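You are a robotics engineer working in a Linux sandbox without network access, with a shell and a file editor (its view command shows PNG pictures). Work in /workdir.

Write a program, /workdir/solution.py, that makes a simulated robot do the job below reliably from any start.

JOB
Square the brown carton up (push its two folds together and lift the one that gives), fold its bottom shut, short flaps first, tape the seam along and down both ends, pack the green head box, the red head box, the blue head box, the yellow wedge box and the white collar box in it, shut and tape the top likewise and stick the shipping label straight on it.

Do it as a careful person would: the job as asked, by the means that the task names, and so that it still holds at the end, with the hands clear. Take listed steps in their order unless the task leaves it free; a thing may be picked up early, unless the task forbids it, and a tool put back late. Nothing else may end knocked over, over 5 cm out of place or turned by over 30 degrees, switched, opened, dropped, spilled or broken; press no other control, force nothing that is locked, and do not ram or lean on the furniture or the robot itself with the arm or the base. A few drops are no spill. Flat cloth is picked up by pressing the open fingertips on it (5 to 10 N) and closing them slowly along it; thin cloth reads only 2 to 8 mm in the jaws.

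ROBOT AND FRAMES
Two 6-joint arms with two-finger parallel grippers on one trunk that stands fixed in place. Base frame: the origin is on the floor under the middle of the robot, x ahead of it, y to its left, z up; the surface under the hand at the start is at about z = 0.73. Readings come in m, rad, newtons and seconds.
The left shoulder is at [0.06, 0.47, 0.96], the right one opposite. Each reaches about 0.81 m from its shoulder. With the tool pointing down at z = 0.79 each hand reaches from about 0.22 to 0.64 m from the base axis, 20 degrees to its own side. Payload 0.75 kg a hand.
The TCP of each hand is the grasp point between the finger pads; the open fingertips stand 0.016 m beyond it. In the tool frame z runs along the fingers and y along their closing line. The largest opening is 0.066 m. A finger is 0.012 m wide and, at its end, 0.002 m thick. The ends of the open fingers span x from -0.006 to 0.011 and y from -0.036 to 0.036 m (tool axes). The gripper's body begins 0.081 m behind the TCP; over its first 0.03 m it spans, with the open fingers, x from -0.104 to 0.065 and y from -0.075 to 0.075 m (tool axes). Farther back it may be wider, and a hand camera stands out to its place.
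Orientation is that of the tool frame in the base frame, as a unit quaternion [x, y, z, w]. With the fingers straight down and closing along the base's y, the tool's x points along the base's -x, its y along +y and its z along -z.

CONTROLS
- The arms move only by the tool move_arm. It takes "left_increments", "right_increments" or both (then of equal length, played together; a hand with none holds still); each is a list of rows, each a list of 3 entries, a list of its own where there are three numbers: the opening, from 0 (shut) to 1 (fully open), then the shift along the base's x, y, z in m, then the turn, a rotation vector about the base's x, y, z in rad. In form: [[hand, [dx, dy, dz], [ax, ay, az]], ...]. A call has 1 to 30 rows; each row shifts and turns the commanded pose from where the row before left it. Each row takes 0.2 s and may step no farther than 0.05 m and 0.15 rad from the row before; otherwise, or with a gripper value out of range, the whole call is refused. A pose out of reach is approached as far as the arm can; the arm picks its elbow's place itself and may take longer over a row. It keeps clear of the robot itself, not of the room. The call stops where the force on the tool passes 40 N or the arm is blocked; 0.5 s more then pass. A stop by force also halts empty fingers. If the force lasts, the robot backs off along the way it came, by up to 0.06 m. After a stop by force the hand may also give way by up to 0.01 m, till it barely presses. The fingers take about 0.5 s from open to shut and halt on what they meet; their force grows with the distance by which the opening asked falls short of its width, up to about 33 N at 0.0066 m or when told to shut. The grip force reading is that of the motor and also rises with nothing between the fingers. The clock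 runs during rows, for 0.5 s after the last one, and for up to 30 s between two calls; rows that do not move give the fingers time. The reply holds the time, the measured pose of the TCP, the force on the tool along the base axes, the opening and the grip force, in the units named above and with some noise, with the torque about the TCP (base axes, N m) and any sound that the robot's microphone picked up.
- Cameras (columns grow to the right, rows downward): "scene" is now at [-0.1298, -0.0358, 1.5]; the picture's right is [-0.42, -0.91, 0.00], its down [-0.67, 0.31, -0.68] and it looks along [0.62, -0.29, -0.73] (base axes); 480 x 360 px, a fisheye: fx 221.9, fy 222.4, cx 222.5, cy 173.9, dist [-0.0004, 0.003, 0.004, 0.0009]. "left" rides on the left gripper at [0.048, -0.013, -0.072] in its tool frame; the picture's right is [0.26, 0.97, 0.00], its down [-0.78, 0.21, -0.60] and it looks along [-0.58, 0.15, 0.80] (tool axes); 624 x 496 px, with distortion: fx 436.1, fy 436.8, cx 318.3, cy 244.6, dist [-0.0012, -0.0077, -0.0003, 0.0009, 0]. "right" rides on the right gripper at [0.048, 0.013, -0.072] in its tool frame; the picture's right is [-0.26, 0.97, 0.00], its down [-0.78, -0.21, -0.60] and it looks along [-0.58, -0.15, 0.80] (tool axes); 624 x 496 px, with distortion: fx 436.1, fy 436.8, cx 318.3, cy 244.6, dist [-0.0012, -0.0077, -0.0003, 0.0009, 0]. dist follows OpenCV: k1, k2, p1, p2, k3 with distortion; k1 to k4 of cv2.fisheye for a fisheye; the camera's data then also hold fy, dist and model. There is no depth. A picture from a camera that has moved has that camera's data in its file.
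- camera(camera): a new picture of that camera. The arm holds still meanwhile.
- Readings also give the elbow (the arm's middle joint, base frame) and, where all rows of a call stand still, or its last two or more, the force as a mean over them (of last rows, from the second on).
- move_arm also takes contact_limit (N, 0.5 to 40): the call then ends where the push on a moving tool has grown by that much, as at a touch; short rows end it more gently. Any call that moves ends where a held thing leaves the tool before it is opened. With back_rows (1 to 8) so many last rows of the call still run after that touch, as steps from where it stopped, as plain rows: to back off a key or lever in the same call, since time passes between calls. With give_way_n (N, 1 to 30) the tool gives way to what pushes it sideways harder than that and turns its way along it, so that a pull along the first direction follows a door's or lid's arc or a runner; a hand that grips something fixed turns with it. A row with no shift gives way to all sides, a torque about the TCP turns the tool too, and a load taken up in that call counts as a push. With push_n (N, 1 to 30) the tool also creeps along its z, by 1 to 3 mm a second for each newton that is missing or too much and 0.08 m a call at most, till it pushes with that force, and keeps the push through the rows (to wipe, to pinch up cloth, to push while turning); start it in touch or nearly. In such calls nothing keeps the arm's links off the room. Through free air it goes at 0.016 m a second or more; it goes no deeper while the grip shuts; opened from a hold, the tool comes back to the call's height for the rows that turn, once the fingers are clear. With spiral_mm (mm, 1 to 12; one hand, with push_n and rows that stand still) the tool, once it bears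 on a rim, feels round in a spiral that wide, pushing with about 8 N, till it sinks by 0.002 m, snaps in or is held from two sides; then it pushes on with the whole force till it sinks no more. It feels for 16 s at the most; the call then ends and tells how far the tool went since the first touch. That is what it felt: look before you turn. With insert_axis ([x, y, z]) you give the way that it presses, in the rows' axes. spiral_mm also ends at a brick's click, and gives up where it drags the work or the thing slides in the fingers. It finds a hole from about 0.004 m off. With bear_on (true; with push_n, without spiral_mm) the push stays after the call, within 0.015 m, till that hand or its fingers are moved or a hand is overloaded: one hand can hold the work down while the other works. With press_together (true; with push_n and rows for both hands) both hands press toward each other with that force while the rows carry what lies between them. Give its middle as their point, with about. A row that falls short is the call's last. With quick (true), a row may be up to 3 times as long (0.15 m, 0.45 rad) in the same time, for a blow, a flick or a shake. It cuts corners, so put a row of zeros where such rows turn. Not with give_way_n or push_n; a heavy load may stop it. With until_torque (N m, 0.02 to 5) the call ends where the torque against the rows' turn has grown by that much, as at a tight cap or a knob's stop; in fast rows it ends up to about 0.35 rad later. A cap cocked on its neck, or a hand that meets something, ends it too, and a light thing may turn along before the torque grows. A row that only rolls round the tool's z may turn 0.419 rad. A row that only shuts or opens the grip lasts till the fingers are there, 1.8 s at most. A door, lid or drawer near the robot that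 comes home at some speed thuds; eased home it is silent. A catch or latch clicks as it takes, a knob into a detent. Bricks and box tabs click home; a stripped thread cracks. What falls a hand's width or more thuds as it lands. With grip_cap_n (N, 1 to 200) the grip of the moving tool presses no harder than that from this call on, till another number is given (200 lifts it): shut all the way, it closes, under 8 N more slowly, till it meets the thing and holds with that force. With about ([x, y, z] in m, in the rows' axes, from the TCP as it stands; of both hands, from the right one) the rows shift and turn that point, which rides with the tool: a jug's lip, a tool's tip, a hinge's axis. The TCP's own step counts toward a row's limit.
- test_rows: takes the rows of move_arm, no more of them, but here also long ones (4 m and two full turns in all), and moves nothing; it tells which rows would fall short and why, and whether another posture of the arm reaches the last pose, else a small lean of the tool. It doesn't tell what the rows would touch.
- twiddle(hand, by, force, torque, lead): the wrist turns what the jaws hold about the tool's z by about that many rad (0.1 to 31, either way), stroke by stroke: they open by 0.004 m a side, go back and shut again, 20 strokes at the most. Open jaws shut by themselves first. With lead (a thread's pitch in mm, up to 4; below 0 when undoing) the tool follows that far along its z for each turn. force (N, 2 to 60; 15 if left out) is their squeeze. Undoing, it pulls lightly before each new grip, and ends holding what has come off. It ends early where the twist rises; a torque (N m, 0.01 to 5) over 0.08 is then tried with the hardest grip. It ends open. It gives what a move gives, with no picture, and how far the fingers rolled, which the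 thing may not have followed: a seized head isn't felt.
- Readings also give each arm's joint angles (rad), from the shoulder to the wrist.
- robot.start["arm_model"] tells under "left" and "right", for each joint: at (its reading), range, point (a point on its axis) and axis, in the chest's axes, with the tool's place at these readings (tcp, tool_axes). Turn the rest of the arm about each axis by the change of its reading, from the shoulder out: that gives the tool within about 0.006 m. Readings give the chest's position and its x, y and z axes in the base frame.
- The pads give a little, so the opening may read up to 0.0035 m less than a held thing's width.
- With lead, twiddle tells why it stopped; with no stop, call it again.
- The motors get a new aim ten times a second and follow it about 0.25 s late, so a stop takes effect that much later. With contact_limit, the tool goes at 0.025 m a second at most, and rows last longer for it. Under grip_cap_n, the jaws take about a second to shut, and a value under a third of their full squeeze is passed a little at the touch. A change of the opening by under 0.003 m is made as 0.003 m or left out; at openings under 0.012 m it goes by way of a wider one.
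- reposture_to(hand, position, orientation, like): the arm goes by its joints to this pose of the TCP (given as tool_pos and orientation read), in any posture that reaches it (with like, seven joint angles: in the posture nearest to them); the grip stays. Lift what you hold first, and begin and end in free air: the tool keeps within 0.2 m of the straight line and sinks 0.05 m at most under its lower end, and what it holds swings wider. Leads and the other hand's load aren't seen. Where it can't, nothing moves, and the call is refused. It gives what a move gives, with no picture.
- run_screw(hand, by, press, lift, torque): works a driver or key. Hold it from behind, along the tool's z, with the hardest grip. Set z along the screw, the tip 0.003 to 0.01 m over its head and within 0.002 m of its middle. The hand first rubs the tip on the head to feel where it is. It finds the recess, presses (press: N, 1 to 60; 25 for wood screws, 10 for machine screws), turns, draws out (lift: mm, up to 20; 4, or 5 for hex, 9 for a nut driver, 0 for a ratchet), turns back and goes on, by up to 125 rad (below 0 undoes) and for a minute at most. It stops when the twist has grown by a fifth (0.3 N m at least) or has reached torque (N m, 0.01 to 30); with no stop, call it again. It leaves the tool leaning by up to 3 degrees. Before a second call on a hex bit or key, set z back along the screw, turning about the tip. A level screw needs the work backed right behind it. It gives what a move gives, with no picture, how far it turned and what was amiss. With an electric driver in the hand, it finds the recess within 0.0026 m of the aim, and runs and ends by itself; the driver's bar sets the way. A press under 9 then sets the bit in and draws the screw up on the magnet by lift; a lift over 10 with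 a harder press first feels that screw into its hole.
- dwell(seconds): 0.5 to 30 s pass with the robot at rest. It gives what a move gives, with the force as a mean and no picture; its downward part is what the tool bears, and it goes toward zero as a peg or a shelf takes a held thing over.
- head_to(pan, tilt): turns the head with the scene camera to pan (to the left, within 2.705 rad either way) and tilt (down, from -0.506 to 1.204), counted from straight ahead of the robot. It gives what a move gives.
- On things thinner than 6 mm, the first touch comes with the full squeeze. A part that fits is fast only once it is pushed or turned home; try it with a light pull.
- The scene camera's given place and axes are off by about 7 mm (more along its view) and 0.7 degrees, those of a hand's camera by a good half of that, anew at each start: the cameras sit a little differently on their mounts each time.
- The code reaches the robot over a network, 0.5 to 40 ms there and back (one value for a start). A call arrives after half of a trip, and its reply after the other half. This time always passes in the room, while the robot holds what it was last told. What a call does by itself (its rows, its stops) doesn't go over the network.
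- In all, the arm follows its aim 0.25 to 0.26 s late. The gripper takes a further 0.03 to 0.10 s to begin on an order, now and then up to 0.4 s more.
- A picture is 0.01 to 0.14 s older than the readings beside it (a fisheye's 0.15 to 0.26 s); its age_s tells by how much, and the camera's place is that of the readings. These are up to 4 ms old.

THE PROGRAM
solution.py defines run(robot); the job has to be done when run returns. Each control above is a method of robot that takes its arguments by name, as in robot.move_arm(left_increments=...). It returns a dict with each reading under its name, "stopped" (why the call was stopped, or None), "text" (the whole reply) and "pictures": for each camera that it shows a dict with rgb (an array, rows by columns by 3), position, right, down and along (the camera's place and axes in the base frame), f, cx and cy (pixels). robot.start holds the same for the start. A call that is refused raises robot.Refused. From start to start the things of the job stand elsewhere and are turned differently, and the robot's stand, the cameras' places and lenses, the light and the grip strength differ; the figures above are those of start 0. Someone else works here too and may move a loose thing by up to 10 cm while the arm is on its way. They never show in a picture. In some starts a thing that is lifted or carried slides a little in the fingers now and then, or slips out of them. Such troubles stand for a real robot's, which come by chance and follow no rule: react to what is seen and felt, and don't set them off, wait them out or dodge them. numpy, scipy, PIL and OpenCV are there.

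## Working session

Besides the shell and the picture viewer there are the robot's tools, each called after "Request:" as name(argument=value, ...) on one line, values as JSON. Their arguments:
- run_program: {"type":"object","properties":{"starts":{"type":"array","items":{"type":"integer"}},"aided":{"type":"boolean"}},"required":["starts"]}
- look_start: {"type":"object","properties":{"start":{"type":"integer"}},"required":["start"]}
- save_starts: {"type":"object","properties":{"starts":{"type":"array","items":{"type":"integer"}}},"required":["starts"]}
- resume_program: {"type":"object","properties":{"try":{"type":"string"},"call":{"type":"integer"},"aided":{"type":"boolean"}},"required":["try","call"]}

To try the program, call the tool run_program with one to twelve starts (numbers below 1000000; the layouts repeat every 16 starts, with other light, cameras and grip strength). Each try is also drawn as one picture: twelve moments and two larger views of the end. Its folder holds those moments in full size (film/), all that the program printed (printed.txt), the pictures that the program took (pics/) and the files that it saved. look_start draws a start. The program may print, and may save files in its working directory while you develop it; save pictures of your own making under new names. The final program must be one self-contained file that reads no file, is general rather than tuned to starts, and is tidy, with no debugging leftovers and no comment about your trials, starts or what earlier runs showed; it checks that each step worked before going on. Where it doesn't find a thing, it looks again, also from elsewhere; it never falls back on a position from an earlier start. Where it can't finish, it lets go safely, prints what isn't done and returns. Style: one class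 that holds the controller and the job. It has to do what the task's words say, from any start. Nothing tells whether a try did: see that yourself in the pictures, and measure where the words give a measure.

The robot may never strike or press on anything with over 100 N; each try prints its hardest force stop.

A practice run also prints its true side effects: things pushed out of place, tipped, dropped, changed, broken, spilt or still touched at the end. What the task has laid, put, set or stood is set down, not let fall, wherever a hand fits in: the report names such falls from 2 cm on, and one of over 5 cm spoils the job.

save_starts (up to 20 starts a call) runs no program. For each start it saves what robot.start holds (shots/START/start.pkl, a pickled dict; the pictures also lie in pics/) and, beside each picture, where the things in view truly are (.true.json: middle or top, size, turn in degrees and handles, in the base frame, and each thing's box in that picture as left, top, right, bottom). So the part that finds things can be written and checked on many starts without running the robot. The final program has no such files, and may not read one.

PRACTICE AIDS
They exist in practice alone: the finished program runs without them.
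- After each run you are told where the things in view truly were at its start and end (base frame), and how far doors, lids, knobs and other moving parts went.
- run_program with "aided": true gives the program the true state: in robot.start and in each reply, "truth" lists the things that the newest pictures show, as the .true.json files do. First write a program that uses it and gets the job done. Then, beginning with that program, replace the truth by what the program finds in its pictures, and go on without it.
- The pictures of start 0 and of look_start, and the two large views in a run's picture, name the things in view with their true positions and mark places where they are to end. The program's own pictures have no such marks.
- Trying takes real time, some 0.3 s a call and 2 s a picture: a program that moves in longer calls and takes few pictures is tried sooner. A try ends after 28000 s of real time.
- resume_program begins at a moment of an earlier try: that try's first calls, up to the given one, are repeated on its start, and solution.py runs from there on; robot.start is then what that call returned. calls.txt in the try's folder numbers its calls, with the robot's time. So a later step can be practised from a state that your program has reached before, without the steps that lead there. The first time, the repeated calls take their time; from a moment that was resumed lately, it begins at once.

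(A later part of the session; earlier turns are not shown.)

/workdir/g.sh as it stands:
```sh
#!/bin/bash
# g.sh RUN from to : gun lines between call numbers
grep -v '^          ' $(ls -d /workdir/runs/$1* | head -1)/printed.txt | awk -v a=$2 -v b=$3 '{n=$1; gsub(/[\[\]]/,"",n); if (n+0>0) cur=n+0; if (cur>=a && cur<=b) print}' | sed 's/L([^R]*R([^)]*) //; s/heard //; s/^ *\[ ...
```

```bash
cd /workdir; cat src/80_tape.py src/75_flaps.py
```

```text
    # Taping. The gun hangs nose down from the right hand and goes from right to left.

    def hold_gun(self, in_hand):
        self.in_hand, self.contact['right'] = in_hand, apply(in_hand, ROLLER)
        self.load['right'] = np.column_stack([apply(in_hand, GUN_BALLS[:, :3]), GUN_BALLS[:, 3]])
        self.weight['right'] = (apply(in_hand, (.1, .01, 0)), 5.)

    @staticmethod
    def gun_arc(place):
        """The tool's poses as the gun, with its nose on the table, swings in the fingers till it leans on the hand."""
        gun = flat(place, TABLE + GUN_HEIGHT)
        nose, axes = apply(gun, (.24, 0, -GUN_HEIGHT)), (gun @ GUN_GRIP)[:3, :3]
        arm = apply(gun, GUN_GRIP[:3, 3]) - nose
        return [pose(nose + rotation(gun[:3, 1] * a) @ arm, axes) for a in np.linspace(0, math.radians(GUN_SWING + 4), 6)]

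    def gun_place(self, place):
        """The place, turned a little about the grip if the wrist cannot turn that far."""
        trials = [np.r_[place[:2] + ((rz(place[2]) - rz(place[2] + turn)) @ GUN_GRIP[:3, 3])[:2], place[2] + turn]
                  for turn in (0, 4, -4, 8, -8, 12)]
        return max(trials, key=lambda trial: min(self.ease('right', self.gun_arc(trial)), .06))

    def take_gun(self):
        for _ in range(6):
            expected = self.places['gun']
            self.grip['right'] = 1.
            self.go('right', eye_at('right', apply(flat(expected), (.09, 0, GUN_HEIGHT)), .24, aim(expected[2])))
            if not self.refind(self.look('right'), 'gun'):
                self.seek('gun')
            if np.linalg.norm((self.places['gun'] - expected) / (.02, .02, 12)) > 1:
                continue
            grasp, *arc = self.gun_arc(self.gun_place(self.places['gun']))
            self.grip['right'] = .7
            self.go('right', shifted(grasp, UP * .07))
            self.settle('right', tries=2)
            if not self.move({'right': grasp}, speed=.08):
                self.settle('right', tries=3)
                self.jaws('right', 0, rows=6, grip_cap_n=16)
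                if .017 < self.width('right') < .028:
                    self.held['right'] = 'gun', self.places.pop('gun')
                    self.gun_home = self.held['right'][1] if self.gun_home is None else self.gun_home
                    self.hold_gun(GUN_HELD)
                    REP('gripped')
                    self.glide({'right': arc}, speed=.05)
                    self.jaws('right', 0, grip_cap_n=200)
                    REP('swung')
                    self.glide({'right': shifted(arc[-1], UP * .03)})
                    return
                self.jaws('right', .045, grip_cap_n=200)
            self.glide({'right': shifted(grasp, UP * .07)})
        raise RuntimeError('the tape gun could not be picked up')

    def lay_gun(self):
        """Lays the gun back where it was found; while the carton is yet to be turned over, out of its way."""
        place = self.gun_place(self.gun_home if self.packed else GUN_REST)
        arc = self.gun_arc(place)[::-1]
        self.go('right', shifted(arc[0], UP * .03), room=.015)
        self.settle('right', within=.004, tries=1)
        self.glide({'right': arc}, speed=.06)
        REP('laid')
        self.contact['right'] = TIP
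        self.let_go('right', .05)
        self.places['gun'] = place
        self.glide({'right': shifted(arc[-1], UP * .07)})

    def see_gun(self):
        """Measures how the gun sits in the hand."""
        def in_hand(x):
            return nudged(self.in_hand @ pose(GUN_GRIP[:3, 3]), x) @ pose(-GUN_GRIP[:3, 3])

        def model(x):
            return gun_layers(tool @ in_hand(x))

        views, tool = [self.look('scene'), self.look('left')], self.tool('right')
        for view in views:
            hide(view, self.layers('carton', self.places['carton'])[0][1])
        x = search(views, model, np.zeros(6), (.015, 0, 0, 0, .12, .09), 3)
        self.hold_gun(in_hand(fit(views, model, x, (.01, .002, .003, .01, .06, .05))[0]))

    def roller(self, x, z, lean=0, push=0 * UP):
        """The tool's pose that has the roller on the seam's line, a little askew if the arm needs that.

        The gun's nose leans along the way.
        """
        axes = ry(-lean) @ np.column_stack([-UP, -X, Y])
        trials = [self.rim() @ tip_at((x, -.004, z), rz(skew) @ axes, ROLLER) @ inverse(self.in_hand)
                  for skew in (0, -2, 2, -4, 4, -6)]
        return max(trials, key=lambda frame: min(self.ease('right', [frame], push=push), .01))

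    def roll(self, *stops, push=0 * UP, speed=.04, wait=0):
        """Takes the roller through stops; tells whether tape was heard to come off the roll."""
        before = self.sounds.count('rip')
        self.glide({'right': [self.roller(*stop, push) for stop in stops]}, speed=speed, push={'right': push}, wait=wait)
        REP(f'{stops[-1]} {np.linalg.norm(push):.0f}')
        return self.sounds.count('rip') > before

    def dab(self, stop, way, forces=(9, 12, 13)):
        """Presses the roller on, harder each time, till the tape takes."""
        return any(self.roll(stop, push=way * force, speed=.03, wait=3) for force in forces)

    def pressing(self, x, y, directions):
        """The pose of the left fingertips on the long flaps, in the first direction that the arm can take."""
        trials = [self.rim() @ tip_at((x, y, .004), aim(*direction)) for direction in directions]
        return max(trials, key=lambda frame: min(self.ease('left', [shifted(frame, UP * .04)]),
                                                 self.ease('left', [frame], push=-UP * 17), .02))

    def tape(self):
        """Lays a strip up the right end, along the seam and down the left end, and notes whether it took everywhere."""
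        along = self.rim()[:3, 0]
        both_flaps = self.pressing(.07, 0, [(180, 45), (180, 50), (180, 40)])
        far_flap = self.pressing(.084, -.048, [(140, 60), (142, 66), (148, 62), (154, 60)])
        self.grip['left'] = 1.
        self.go('right', self.roller(-.155, .045, -8))
        self.go('left', shifted(both_flaps, UP * .086))
        self.see_gun()
        self.glide({'left': shifted(both_flaps, UP * .066)})
        self.settle('left', tries=2)
        self.glide({'left': both_flaps}, speed=.04, push={'left': -UP * 16})
        require(self.miss('left')[2] > -.016, 'the flaps cannot be pressed shut')
        self.roll((-.146, .02, -8), (-.144, -.045, -8), speed=.08)
        self.settle('right')
        self.sounds = ''
        took = [any(self.dab((-.126, z, -6), along) for z in (-.039, -.033))]
        took.append(any([self.dab((-.126, z, -6), along) for z in (-.022, -.008)]))
        self.roll((-.127, .008, -5), push=along * 4, speed=.03)
        self.roll((-.12, .026, -3), (-.084, .026, 2))
        self.settle('right')
        took.append(self.dab((-.084, .016, 2), -UP))
        took.append(self.roll((-.06, .016, 6), (-.01, .016, 6), push=-UP * 8))
        self.glide({'left': shifted(both_flaps, UP * .026)}, speed=.04)
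        self.grip['left'] = 0.
        self.glide({'left': [shifted(both_flaps, UP * .036 + along * .03), shifted(far_flap, UP * .031)]})
        self.settle('left', tries=2)
        self.glide({'left': far_flap}, speed=.04, push={'left': -UP * 18})
        took.append(self.roll((.07, .016, 6), (.108, .016, 0), push=-UP * 8))
        self.roll((.122, .021, -18), (.133, .01, -38), (.136, -.006, -57))
        down = []
        for z in -.006, -.017, -.029:
            self.roll((.135, z, -57))
            self.settle('right', within=.003, tries=2)
            down.append(self.dab((.127, z, -57), -along, (8, 11)))
            self.roll((.135, z, -57))
        took.append(sum(down) > 1)
        print('#took', took, down, 'snap' in self.sounds)
        self.roll((.15, -.042, -45), (.15, .04, -20), speed=.05)
        self.upper[:], self.taped = 90, all(took)
        self.move({'right': self.roller(.11, .13, -10)}, speed=.06)
        self.move({'left': shifted(far_flap, UP * .045)})

    # Moving the squared carton.

    def carry(self, to, turn=0, roll=30, depth=.068):
        """Takes the carton between two fingertips, turns it about the line between them and sets it down."""
        place = self.places['carton']
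        start = pose(self.rim()[:3, 3] - UP * depth, rz(place[2]))
        beside = shifted(start, UP * .02)
        corners = apply(inverse(start) @ self.carton_pose(place, self.corner),
                        np.vstack(carton_parts(self.corner, self.upper, self.lower)))
        shares = np.linspace(0, 1, 19)
        course = [flat(place + share * (to - place), TABLE - (corners @ rx(turn * share)[2]).min() + .025) for share in shares]
        course[-1] = end = shifted(course[-1], -UP * .029)

        def finger(hand, frame, angle, out, yaw, twist):
            s = SIDE[hand]
            return frame @ tip_at(X * s * (LENGTH / 2 + .0045 + out), aim(90 + 90 * s - yaw, 82, -s * (roll + twist + angle)))

        def squeeze(frame):
            return {hand: frame[:3, 0] * -10 * s for hand, s in SIDE.items()}

        def comfort(hand, yaw, twist, bend):
            held = [finger(hand, frame, turn * share, 0, yaw, twist) for frame, share in zip(course[::2], shares[::2])]
            free = [finger(hand, beside, 0, .03, yaw, twist), finger(hand, start, 0, .008, yaw, twist),
                    *held, finger(hand, end, turn, .03, yaw, twist)]
            ease = min(self.ease(hand, free, bend=bend), self.ease(hand, held, bend=bend, push=squeeze(end)[hand]))
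            return min(ease, .1) - abs(yaw) / 700 - abs(twist) / 1000

        def hands(frame, angle, out=0.):
            return {hand: finger(hand, frame, angle, out, *ways[hand][:2]) for hand in HANDS}

        yaws = {'left': range(0, 13 if turn else 19, 3), 'right': [0]}
        ways = {hand: max(product(yaws[hand], (0, -12, 12), (1, -1)), key=lambda way: comfort(hand, *way)) for hand in HANDS}
        print('#ways', ways, [round(comfort(hand, *ways[hand]), 2) for hand in HANDS])
        for hand, frame in hands(beside, 0, .03).items():
            self.grip[hand] = 0.
            self.go(hand, frame, bend=ways[hand][2])
        self.glide(hands(start, 0, .008), speed=.1)
        self.settle(*HANDS)
        self.glide(hands(start, 0), speed=.03, push=squeeze(start), wait=1)
        REP('squeezed')
        self.glide({hand: [hands(frame, turn * share)[hand] for frame, share in zip(course, shares)] for hand in HANDS},
                   speed=.08, turn=.4, push={hand: [squeeze(frame)[hand] for frame in course] for hand in HANDS})
        REP('down')
        self.places['carton'], self.lying = to.copy(), False
        if turn:
            self.corner, self.upper, self.lower = 180 - self.corner, self.lower[[2, 1, 0, 3]], self.upper[[2, 1, 0, 3]]
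            self.taped = False
        self.glide(hands(end, turn, .03), speed=.05)
        self.move(hands(shifted(end, UP * .06), turn, .04))
        self.check_carton('the carton did not come to stand')

    def nudge(self, to):
        """Pushes the upright carton to the right by its left end wall, as far toward a place as one hand can."""
        place = self.places['carton']
        shift = to - place
        swerve = np.clip(wrap(bearing(shift) - (place[2] + to[2]) / 2, 180), -4, 4)
        track = [place]
        for share in np.linspace(0, 1, 11)[1:]:
            heading = place[2] + shift[2] * share + 6 * swerve * share * (1 - share)
            step = rz((heading + track[-1][2]) / 2)[:2, 0] * np.hypot(*shift[:2]) / 10
            track.append(np.r_[track[-1][:2] - step, heading])
        push = flat(to)[:3, 0] * -5

        def behind(place, tilt, out=0.):
            return flat(place) @ tip_at((LENGTH / 2 + out, 0, .05), aim(180, tilt))

        def reached(hand, tilt):
            return list(takewhile(lambda place: self.ease(hand, [behind(place, tilt, .03)], opening=JAW) > 0
                                  and self.ease(hand, [behind(place, tilt)], opening=JAW, push=push) > 0, track))

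        hand, tilt = max((('right', 28), ('right', 22), ('left', 50)), key=lambda way: len(reached(*way)))
        track = reached(hand, tilt)
        print('#nudge', hand, tilt, len(track))
        require(len(track) > 1, 'the carton cannot be pushed')
        self.park(OTHER[hand])
        self.grip[hand] = 1.
        self.go(hand, behind(place, tilt, .03))
        self.settle(hand, within=.003, tries=2)
        self.glide({hand: [behind(place, tilt) for place in track]}, speed=.05, push={hand: push})
        self.places['carton'] = track[-1]
        self.settle(hand, within=.004, tries=1)
        self.glide({hand: behind(track[-1], tilt, .03)}, speed=.1)
        self.check_carton('the carton is not where it was pushed')

    # The flaps. The left hand works on the left short flap and the near long one, the right hand on the others.

    def short_flap(self, hand, angle):
        """The pose of a fingertip on the outside of a short flap, and its force."""
        s, rim = SIDE[hand], self.rim()
        point = (s * (LENGTH / 2 + .002 - .03 * sin(angle) + .004 * cos(angle)), .022,
                 .03 * cos(angle) + .003 * sin(angle) - .004)
        force = rim[:3, :3] @ (-s * cos(angle), 0, -sin(angle)) * max(angle, 0) / 15
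        return rim @ tip_at(point, aim(90 + 90 * s, np.interp(angle, (0, 90, 130), (35, 20, 0)), -90 * s)), force

    def long_flap(self, hand, angle):
        """The same for a long flap; while that is steep, its edge meets the side of the finger."""
        s, rim = SIDE[hand], self.rim()
        point = (-s * np.interp(angle, (20, 50), (.035, 0)),
                 s * (WIDTH / 2 - .045 * sin(angle) + .006 * cos(angle) + .00045 * max(0, 30 - angle)),
                 .045 * cos(angle) + .004 * sin(angle))
        force = rim[:3, :3] @ (0, -s * cos(angle), -sin(angle)) * np.interp(angle, (-15, 20, 80, 90), (0, 3.5, 7, 14))
        toward = 180 if hand == 'left' else np.interp(angle, (50, 85), (0, 18))  # leaves the near flap room to swing
        return rim @ tip_at(point, aim(toward, np.interp(angle, (-60, 10), (32, 45)))), force

    def inside_flap(self, hand, angle):
        """The same for a fingertip that bends a long flap outward by an angle."""
        s, rim = SIDE[hand], self.rim()
        point = (0, s * (WIDTH / 2 + .002 + .047 * sin(angle) - .006 * cos(angle)), .047 * cos(angle) + .003 * sin(angle))
        force = rim[:3, :3] @ (0, s * cos(angle), -sin(angle)) * max(angle + 12, 0) / 12
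        return rim @ tip_at(point, aim(90 + 90 * s, 32)), force

    def reach_flaps(self, finger, angles):
        for hand, angle in angles.items():
            self.grip[hand] = 0.
            self.go(hand, shifted(finger(hand, angle)[0], UP * .06), room=.015)
        self.glide({hand: finger(hand, angle)[0] for hand, angle in angles.items()}, speed=.1)
        self.settle(*angles, within=.003, tries=2)

    def bend(self, finger, angles, settle=True):
        """Takes fingertips through lists of flap angles."""
        steps = {hand: [finger(hand, angle) for angle in course] for hand, course in angles.items()}
        self.glide({hand: [frame for frame, _ in course] for hand, course in steps.items()}, speed=.06,
                   push={hand: [force for _, force in course] for hand, course in steps.items()})
        if settle:
            self.settle(*angles, within=.005, tries=2)
        REP(str({h: round(a[-1]) for h, a in angles.items()}))

    def lift_off(self, *hands):
        self.glide({hand: shifted(self.goal[hand], UP * .06) for hand in hands}, speed=.1)

    def rest(self, seconds):
        self.reply = self.robot.dwell(seconds=seconds)

    def crease_short_flaps(self, hands):
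        """Bends short flaps on as far as they go, and holds them there."""
        bending = hands
        for angle in 115, 128, 140, 150:
            self.bend(self.short_flap, dict.fromkeys(bending, [angle]), settle=False)
            bending = [hand for hand in bending if np.linalg.norm(self.reply[hand + '_wrist_force']) < 17]
            if not bending:
                break
        self.settle(*bending, within=.005, tries=1)
        self.rest(20)
        self.bend(self.short_flap, dict.fromkeys(hands, (115, 95, 80)), settle=False)

    def start_long_flaps(self, *hands):
        self.lift_off(*hands)
        self.see_carton(doubt=.02)
        outside = {hand: min(self.upper[1 + SIDE[hand]] - 15, 20) for hand in hands}
        self.reach_flaps(self.long_flap, outside)
        self.bend(self.long_flap, {hand: np.linspace(angle, 20, 5) for hand, angle in outside.items()})
        self.bend(self.long_flap, dict.fromkeys(hands, (35, 52)))

    def shut_flaps(self):
        """Creases the short flaps so far that they stay down, then the long ones over them.

        In the packed carton the left short flap has no room for that, and is held till a long flap lies over it.
        The empty carton is light, so its long flaps are started together.
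        """
        free = HANDS
        if max(self.upper[[0, 2]]) < 30:
            free = ['right'] if self.packed else HANDS
            self.reach_flaps(self.short_flap, dict.fromkeys(HANDS, -20))
            for course in (0, 15, 30, 45), (60, 75, 90, 100):
                self.bend(self.short_flap, dict.fromkeys(HANDS, course))
            self.crease_short_flaps(free)
            self.upper[[1, 3]] = 92
        self.start_long_flaps(*free)
        for hand in 'right', 'left':
            if hand not in free:
                self.start_long_flaps(hand)
            self.bend(self.long_flap, {hand: (60, 75)})
            self.bend(self.long_flap, {hand: [90]}, settle=False)
            self.upper[1 + SIDE[hand]] = SPRUNG_BACK
        self.rest(10)
        self.bend(self.long_flap, dict.fromkeys(HANDS, (70, 45)), settle=False)
        self.glide({hand: [shifted(self.goal[hand], UP * .05 + self.rim()[:3, 0] * s * out) for out in (0, .1)]
                    for hand, s in SIDE.items()}, speed=.1)
        self.check_carton('the carton is not where its flaps were folded')
        self.see_carton(doubt=.006, flaps=30)
        self.upper[[0, 2]] = [SPRUNG_BACK if angle > 36 else angle for angle in self.upper[[0, 2]]]
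        require(min(self.upper[[0, 2]]) > 36, 'the long flaps do not stay folded')
        self.see_carton(doubt=.006)

    def splay(self):
        """Bends the long flaps outward, out of the way of the hand that packs."""
        self.reach_flaps(self.inside_flap, dict.fromkeys(HANDS, -18))
        for course in (0, 15), (25, 35), (45, 56):
            self.bend(self.inside_flap, dict.fromkeys(HANDS, course))
        self.rest(12)
        self.bend(self.inside_flap, dict.fromkeys(HANDS, (40, 20, 5)), settle=False)
        self.lift_off(*HANDS)
        self.upper[[0, 2]] = -34
        self.park()
        self.see_carton(doubt=.012)
```

```bash
cd /workdir; ./g.sh 095 193 236 | cut -c1-170; echo; ./g.sh 095 439 497 | cut -c1-170; grep -E '^(43[0-9]|44[0-9]) see' runs/095_start16/printed.txt | cut -c1-170
```

```text
197 see gun roller(-153 -13 48) psi-8 ax(-4 100 -2) est-true(3 2 -3) held(48 -0 -1 a2 -38 -1) in hand -9 0 -0 0 -28 0
201 (-.144 -.045, -8) 0 e(2 2 7) F(0 -1 -2) w22 | roller(-145 -12 -36) psi-9 ax(-0 100 -2) est-true(2 3 -3) held(48 1 -1 a-0 -38 -0)
204 (-.126 -.039, -6) 9 e(-4 5 -2) F(1 -5 -7) w23 | roller(-125 -7 -39) psi-9 ax(3 100 -2) est-true(14 6 -1) held(48 3 -1 a-3 -39 -4) rip
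205 (-.126 -.022, -6) 9 e(-4 7 -2) F(1 -5 -8) w23 | roller(-127 -7 -23) psi-9 ax(0 100 -2) est-true(18 7 -1) held(48 3 -1 a-2 -39 -6) rip
206 (-.126 -.008, -6) 9 e(-4 8 -3) F(1 -4 -8) w23 | roller(-127 -7 -10) psi-10 ax(-2 100 -2) est-true(20 6 -1) held(48 3 -1 a-2 -39 -6) rip
207 (-.127 .008, -5) 4 e(-1 3 -1) F(0 -1 -6) w22 | roller(-123 -15 8) psi-5 ax(-0 100 -5) est-true(5 12 -0) held(46 2 -2 a-1 -41 -1)
208 (-.084 .026, 2) 0 e(-2 -3 2) F(-1 -1 -3) w22 | roller(-95 -14 26) psi-1 ax(3 100 -5) est-true(8 11 1) held(45 1 -2 a-2 -40 -2)
211 (-.084 .016, 2) 9 e(2 0 3) F(3 -1 12) w22 | roller(-91 -8 16) psi0 ax(-5 100 -2) est-true(5 -0 2) held(44 0 -3 a3 -38 -2) rip
212 (-.01 .016, 6) 8 e(1 -1 1) F(-0 -3 6) w22 | roller(-15 -5 15) psi5 ax(-0 100 -0) est-true(3 -0 2) held(44 0 -3 a0 -37 -1) rip, rip
216 (.108 .016, 0) 8 e(3 -1 1) F(-0 -5 6) w22 | roller(102 -8 16) psi-1 ax(4 100 0) est-true(3 3 1) held(44 -0 -2 a-2 -38 0) rip, rip, rip
217 (.136 -.006, -57) 0 e(5 -2 5) F(0 -8 -5) w22 | roller(130 -10 2) psi-57 ax(1 100 -2) est-true(2 3 -2) held(45 -2 -1 a-0 -38 0)
218 (.135 -.006, -57) 0 e(-0 1 -1) F(0 9 -4) w22 | roller(131 -6 -3) psi-58 ax(-0 100 -2) est-true(3 3 -3) held(44 -1 -2 a-1 -38 -0)
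219 (.127 -.006, -57) 8 e(-0 -1 4) F(-0 15 0) w22 | roller(127 -6 -3) psi-55 ax(1 100 -3) est-true(-2 2 3) held(44 -3 -2 a-1 -37 3) rip
220 (.135 -.006, -57) 0 e(3 -2 2) F(-1 -9 -3) w22 | roller(135 -6 -8) psi-55 ax(2 100 -2) est-true(-3 2 3) held(45 -1 -2 a-0 -38 3)
221 (.135 -.017, -57) 0 e(3 -0 4) F(0 -0 -2) w22 | roller(138 -8 -17) psi-55 ax(0 100 -2) est-true(-3 3 3) held(45 -1 -1 a0 -38 3)
223 (.127 -.017, -57) 8 e(1 -1 -2) F(-1 12 -4) w23 | roller(128 -4 -22) psi-55 ax(2 100 -2) est-true(-5 1 6) held(44 -3 -2 a-0 -37 4) rip
224 (.135 -.017, -57) 0 e(-2 -2 0) F(-0 -8 -4) w23 | roller(141 -1 -24) psi-53 ax(1 100 -2) est-true(-8 2 8) held(45 -1 -2 a0 -38 5)
225 (.135 -.029, -57) 0 e(-2 -0 1) F(0 1 -3) w23 | roller(142 -3 -34) psi-53 ax(0 100 -2) est-true(-7 3 6) held(45 -2 -1 a0 -38 4)
226 (.127 -.029, -57) 8 e(3 -3 -3) F(-1 14 -3) w23 | roller(128 -4 -37) psi-54 ax(3 100 -2) est-true(-8 1 8) held(44 -3 -2 a0 -37 5) rip
227 (.135 -.029, -57) 0 e(-0 -2 -0) F(-0 -8 -4) w23 | roller(143 -3 -39) psi-52 ax(1 100 -2) est-true(-11 2 10) held(45 -2 -2 a1 -38 6)
#took [True, True, True, True, True, True] [True, True, True] False
228 (.15 .04, -20) 0 e(-2 3 -3) F(0 6 -2) w23 | roller(165 -6 35) psi-16 ax(0 100 -2) est-true(-13 6 2) held(45 -1 -1 a0 -39 5)
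235 laid e(5 -3 3) F(1 -1 1) w22 | roller(-490 -170 -145) psi-83 ax(-2 -2 100) est-true(1 18 -78) held(46 -0 -2 a-2 -12 0) snap
== step 5 taping the bottom @237 t=447.2 real=302

439 see 0.91 true(303 -255 780 h100 c89 t0) t[52 96 53 88] err(-9 -1 -0 h6) est c94 [53 92 53 92]
== nudged @439 t=801.3 real=658
441 refind gun right True 340 -651 0 err -2,1,1
446 gripped e(-0 -0 -2) F(2 -2 0) w22 | roller(-471 -192 -69) psi-90 ax(-0 -0 100) est-true(4 16 -85) held(51 0 -5 a-0 -10 0)
448 swung e(-2 1 -0) F(-0 0 -7) w22 | roller(-475 -221 -56) psi-19 ax(-8 -45 89) est-true(1 4 -2) held(46 -0 -7 a0 -37 0)
== gun @449 t=821.8 real=678
453 see gun roller(-156 -15 47) psi-9 ax(-9 100 0) est-true(1 2 -4) held(49 -0 -2 a1 -37 -1) in hand -9 1 -1 0 -27 -0
457 (-.144 -.045, -8) 0 e(1 3 4) F(0 -0 -2) w22 | roller(-137 -16 -38) psi-7 ax(-1 100 -2) est-true(-0 1 -3) held(48 0 -3 a-1 -37 0)
460 (-.126 -.039, -6) 9 e(-2 5 -3) F(0 -4 -6) w23 | roller(-127 -9 -40) psi-9 ax(-5 100 -0) est-true(16 4 -1) held(48 3 -3 a-1 -38 -6) rip
461 (-.126 -.022, -6) 9 e(-2 6 -1) F(0 -4 -8) w24 | roller(-126 -13 -21) psi-9 ax(-6 100 -2) est-true(17 8 -1) held(48 2 -2 a-2 -38 -6) rip
462 (-.126 -.008, -6) 9 e(-2 6 -1) F(1 -4 -8) w24 | roller(-126 -13 -7) psi-9 ax(-13 99 -2) est-true(17 6 -1) held(48 2 -3 a-0 -38 -6) rip
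463 (-.127 .008, -5) 4 e(-1 3 1) F(0 -1 -6) w22 | roller(-120 -15 9) psi-5 ax(-11 99 -3) est-true(3 8 -0) held(46 1 -3 a0 -39 -2)
464 (-.084 .026, 2) 0 e(-0 -3 3) F(2 0 -4) w22 | roller(-89 -13 28) psi1 ax(-6 100 -3) est-true(3 9 0) held(46 1 -3 a-2 -39 -1)
466 (-.084 .016, 2) 9 e(1 -1 1) F(0 0 12) w22 | roller(-84 -4 17) psi2 ax(-12 99 0) est-true(2 -3 0) held(45 -0 -4 a1 -36 -1) rip
467 (-.01 .016, 6) 8 e(1 -1 -0) F(-1 -4 7) w22 | roller(-8 -8 16) psi7 ax(8 100 0) est-true(0 9 0) held(45 -1 -2 a-10 -38 3) rip, rip
473 (.108 .016, 0) 8 e(-1 -1 -3) F(-1 -3 6) w22 | roller(112 22 13) psi1 ax(-6 100 4) est-true(-1 -4 -0) held(45 -1 -3 a-2 -35 1) rip, rip
474 (.136 -.006, -57) 0 e(-0 -2 -1) F(-0 -7 -4) w22 | roller(138 23 -8) psi-55 ax(-7 100 0) est-true(-2 -4 -0) held(47 -1 -3 a-1 -35 1)
475 (.135 -.006, -57) 0 e(-1 -1 -1) F(0 -1 -4) w22 | roller(138 23 -8) psi-55 ax(-7 100 0) est-true(-2 -4 0) held(46 -1 -3 a-0 -35 1)
476 (.127 -.006, -57) 8 e(4 -4 -3) F(-1 12 -5) w23 | roller(128 24 -12) psi-54 ax(-2 100 -2) est-true(-7 -9 6) held(46 -3 -4 a-2 -34 4)
477 (.127 -.006, -57) 11 e(5 -6 -2) F(-2 12 -4) w23 | roller(128 25 -14) psi-53 ax(-1 100 -2) est-true(-9 -10 8) held(46 -3 -4 a-2 -33 5)
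478 (.135 -.006, -57) 0 e(-1 -3 -0) F(-0 -6 -4) w23 | roller(146 27 -16) psi-51 ax(-3 100 -2) est-true(-13 -6 10) held(47 -1 -3 a-1 -34 6)
479 (.135 -.017, -57) 0 e(-0 -1 -0) F(-0 1 -1) w23 | roller(151 26 -28) psi-51 ax(-4 100 -2) est-true(-14 -7 9) held(48 -1 -3 a-1 -34 6)
480 (.127 -.017, -57) 8 e(6 -8 -7) F(-1 11 -6) w23 | roller(128 26 -32) psi-52 ax(0 100 -2) est-true(-12 -9 11) held(46 -3 -3 a-2 -33 7)
481 (.127 -.017, -57) 11 e(6 -8 -6) F(-1 11 -6) w24 | roller(128 26 -31) psi-52 ax(0 100 -2) est-true(-12 -10 11) held(46 -3 -4 a-2 -33 7)
482 (.135 -.017, -57) 0 e(-1 -3 -1) F(1 -6 -3) w24 | roller(149 27 -30) psi-50 ax(-4 100 -2) est-true(-16 -6 13) held(47 -1 -3 a-1 -35 7)
483 (.135 -.029, -57) 0 e(-0 -1 -1) F(0 -4 -2) w24 | roller(151 26 -43) psi-50 ax(-4 100 -2) est-true(-16 -7 12) held(47 -2 -3 a-1 -34 7)
484 (.127 -.029, -57) 8 e(7 -9 -7) F(-0 10 -6) w24 | roller(129 23 -45) psi-52 ax(-1 100 -2) est-true(-14 -6 13) held(46 -2 -3 a-1 -34 7)
485 (.127 -.029, -57) 11 e(7 -10 -6) F(-1 7 -6) w24 | roller(128 25 -45) psi-51 ax(0 100 -2) est-true(-15 -8 14) held(45 -3 -4 a-1 -34 8)
486 (.135 -.029, -57) 0 e(-1 -2 -0) F(-0 -6 -3) w24 | roller(152 26 -44) psi-49 ax(-4 100 -2) est-true(-18 -6 14) held(47 -1 -3 a-0 -35 8)
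#took [True, True, True, True, True, False] [False, False, False] False
487 (.15 .04, -20) 0 e(-1 1 -2) F(-0 6 -4) w23 | roller(164 19 37) psi-16 ax(-11 99 -2) est-true(-11 3 1) held(46 -1 -3 a1 -38 4) snap
493 see gun roller(-151 -17 50) psi-7 ax(-6 100 -2) est-true(4 4 -3) held(45 -1 -2 a-0 -37 1) in hand -11 1 -2 1 -27 2
432 see 0.87 true(298 -217 780 h96 c89 t0) t[52 ? 53 88] err(-0 -0 -0 h0) est c90 [53 92 53 92]
439 see 0.91 true(303 -255 780 h100 c89 t0) t[52 96 53 88] err(-9 -1 -0 h6) est c94 [53 92 53 92]
```

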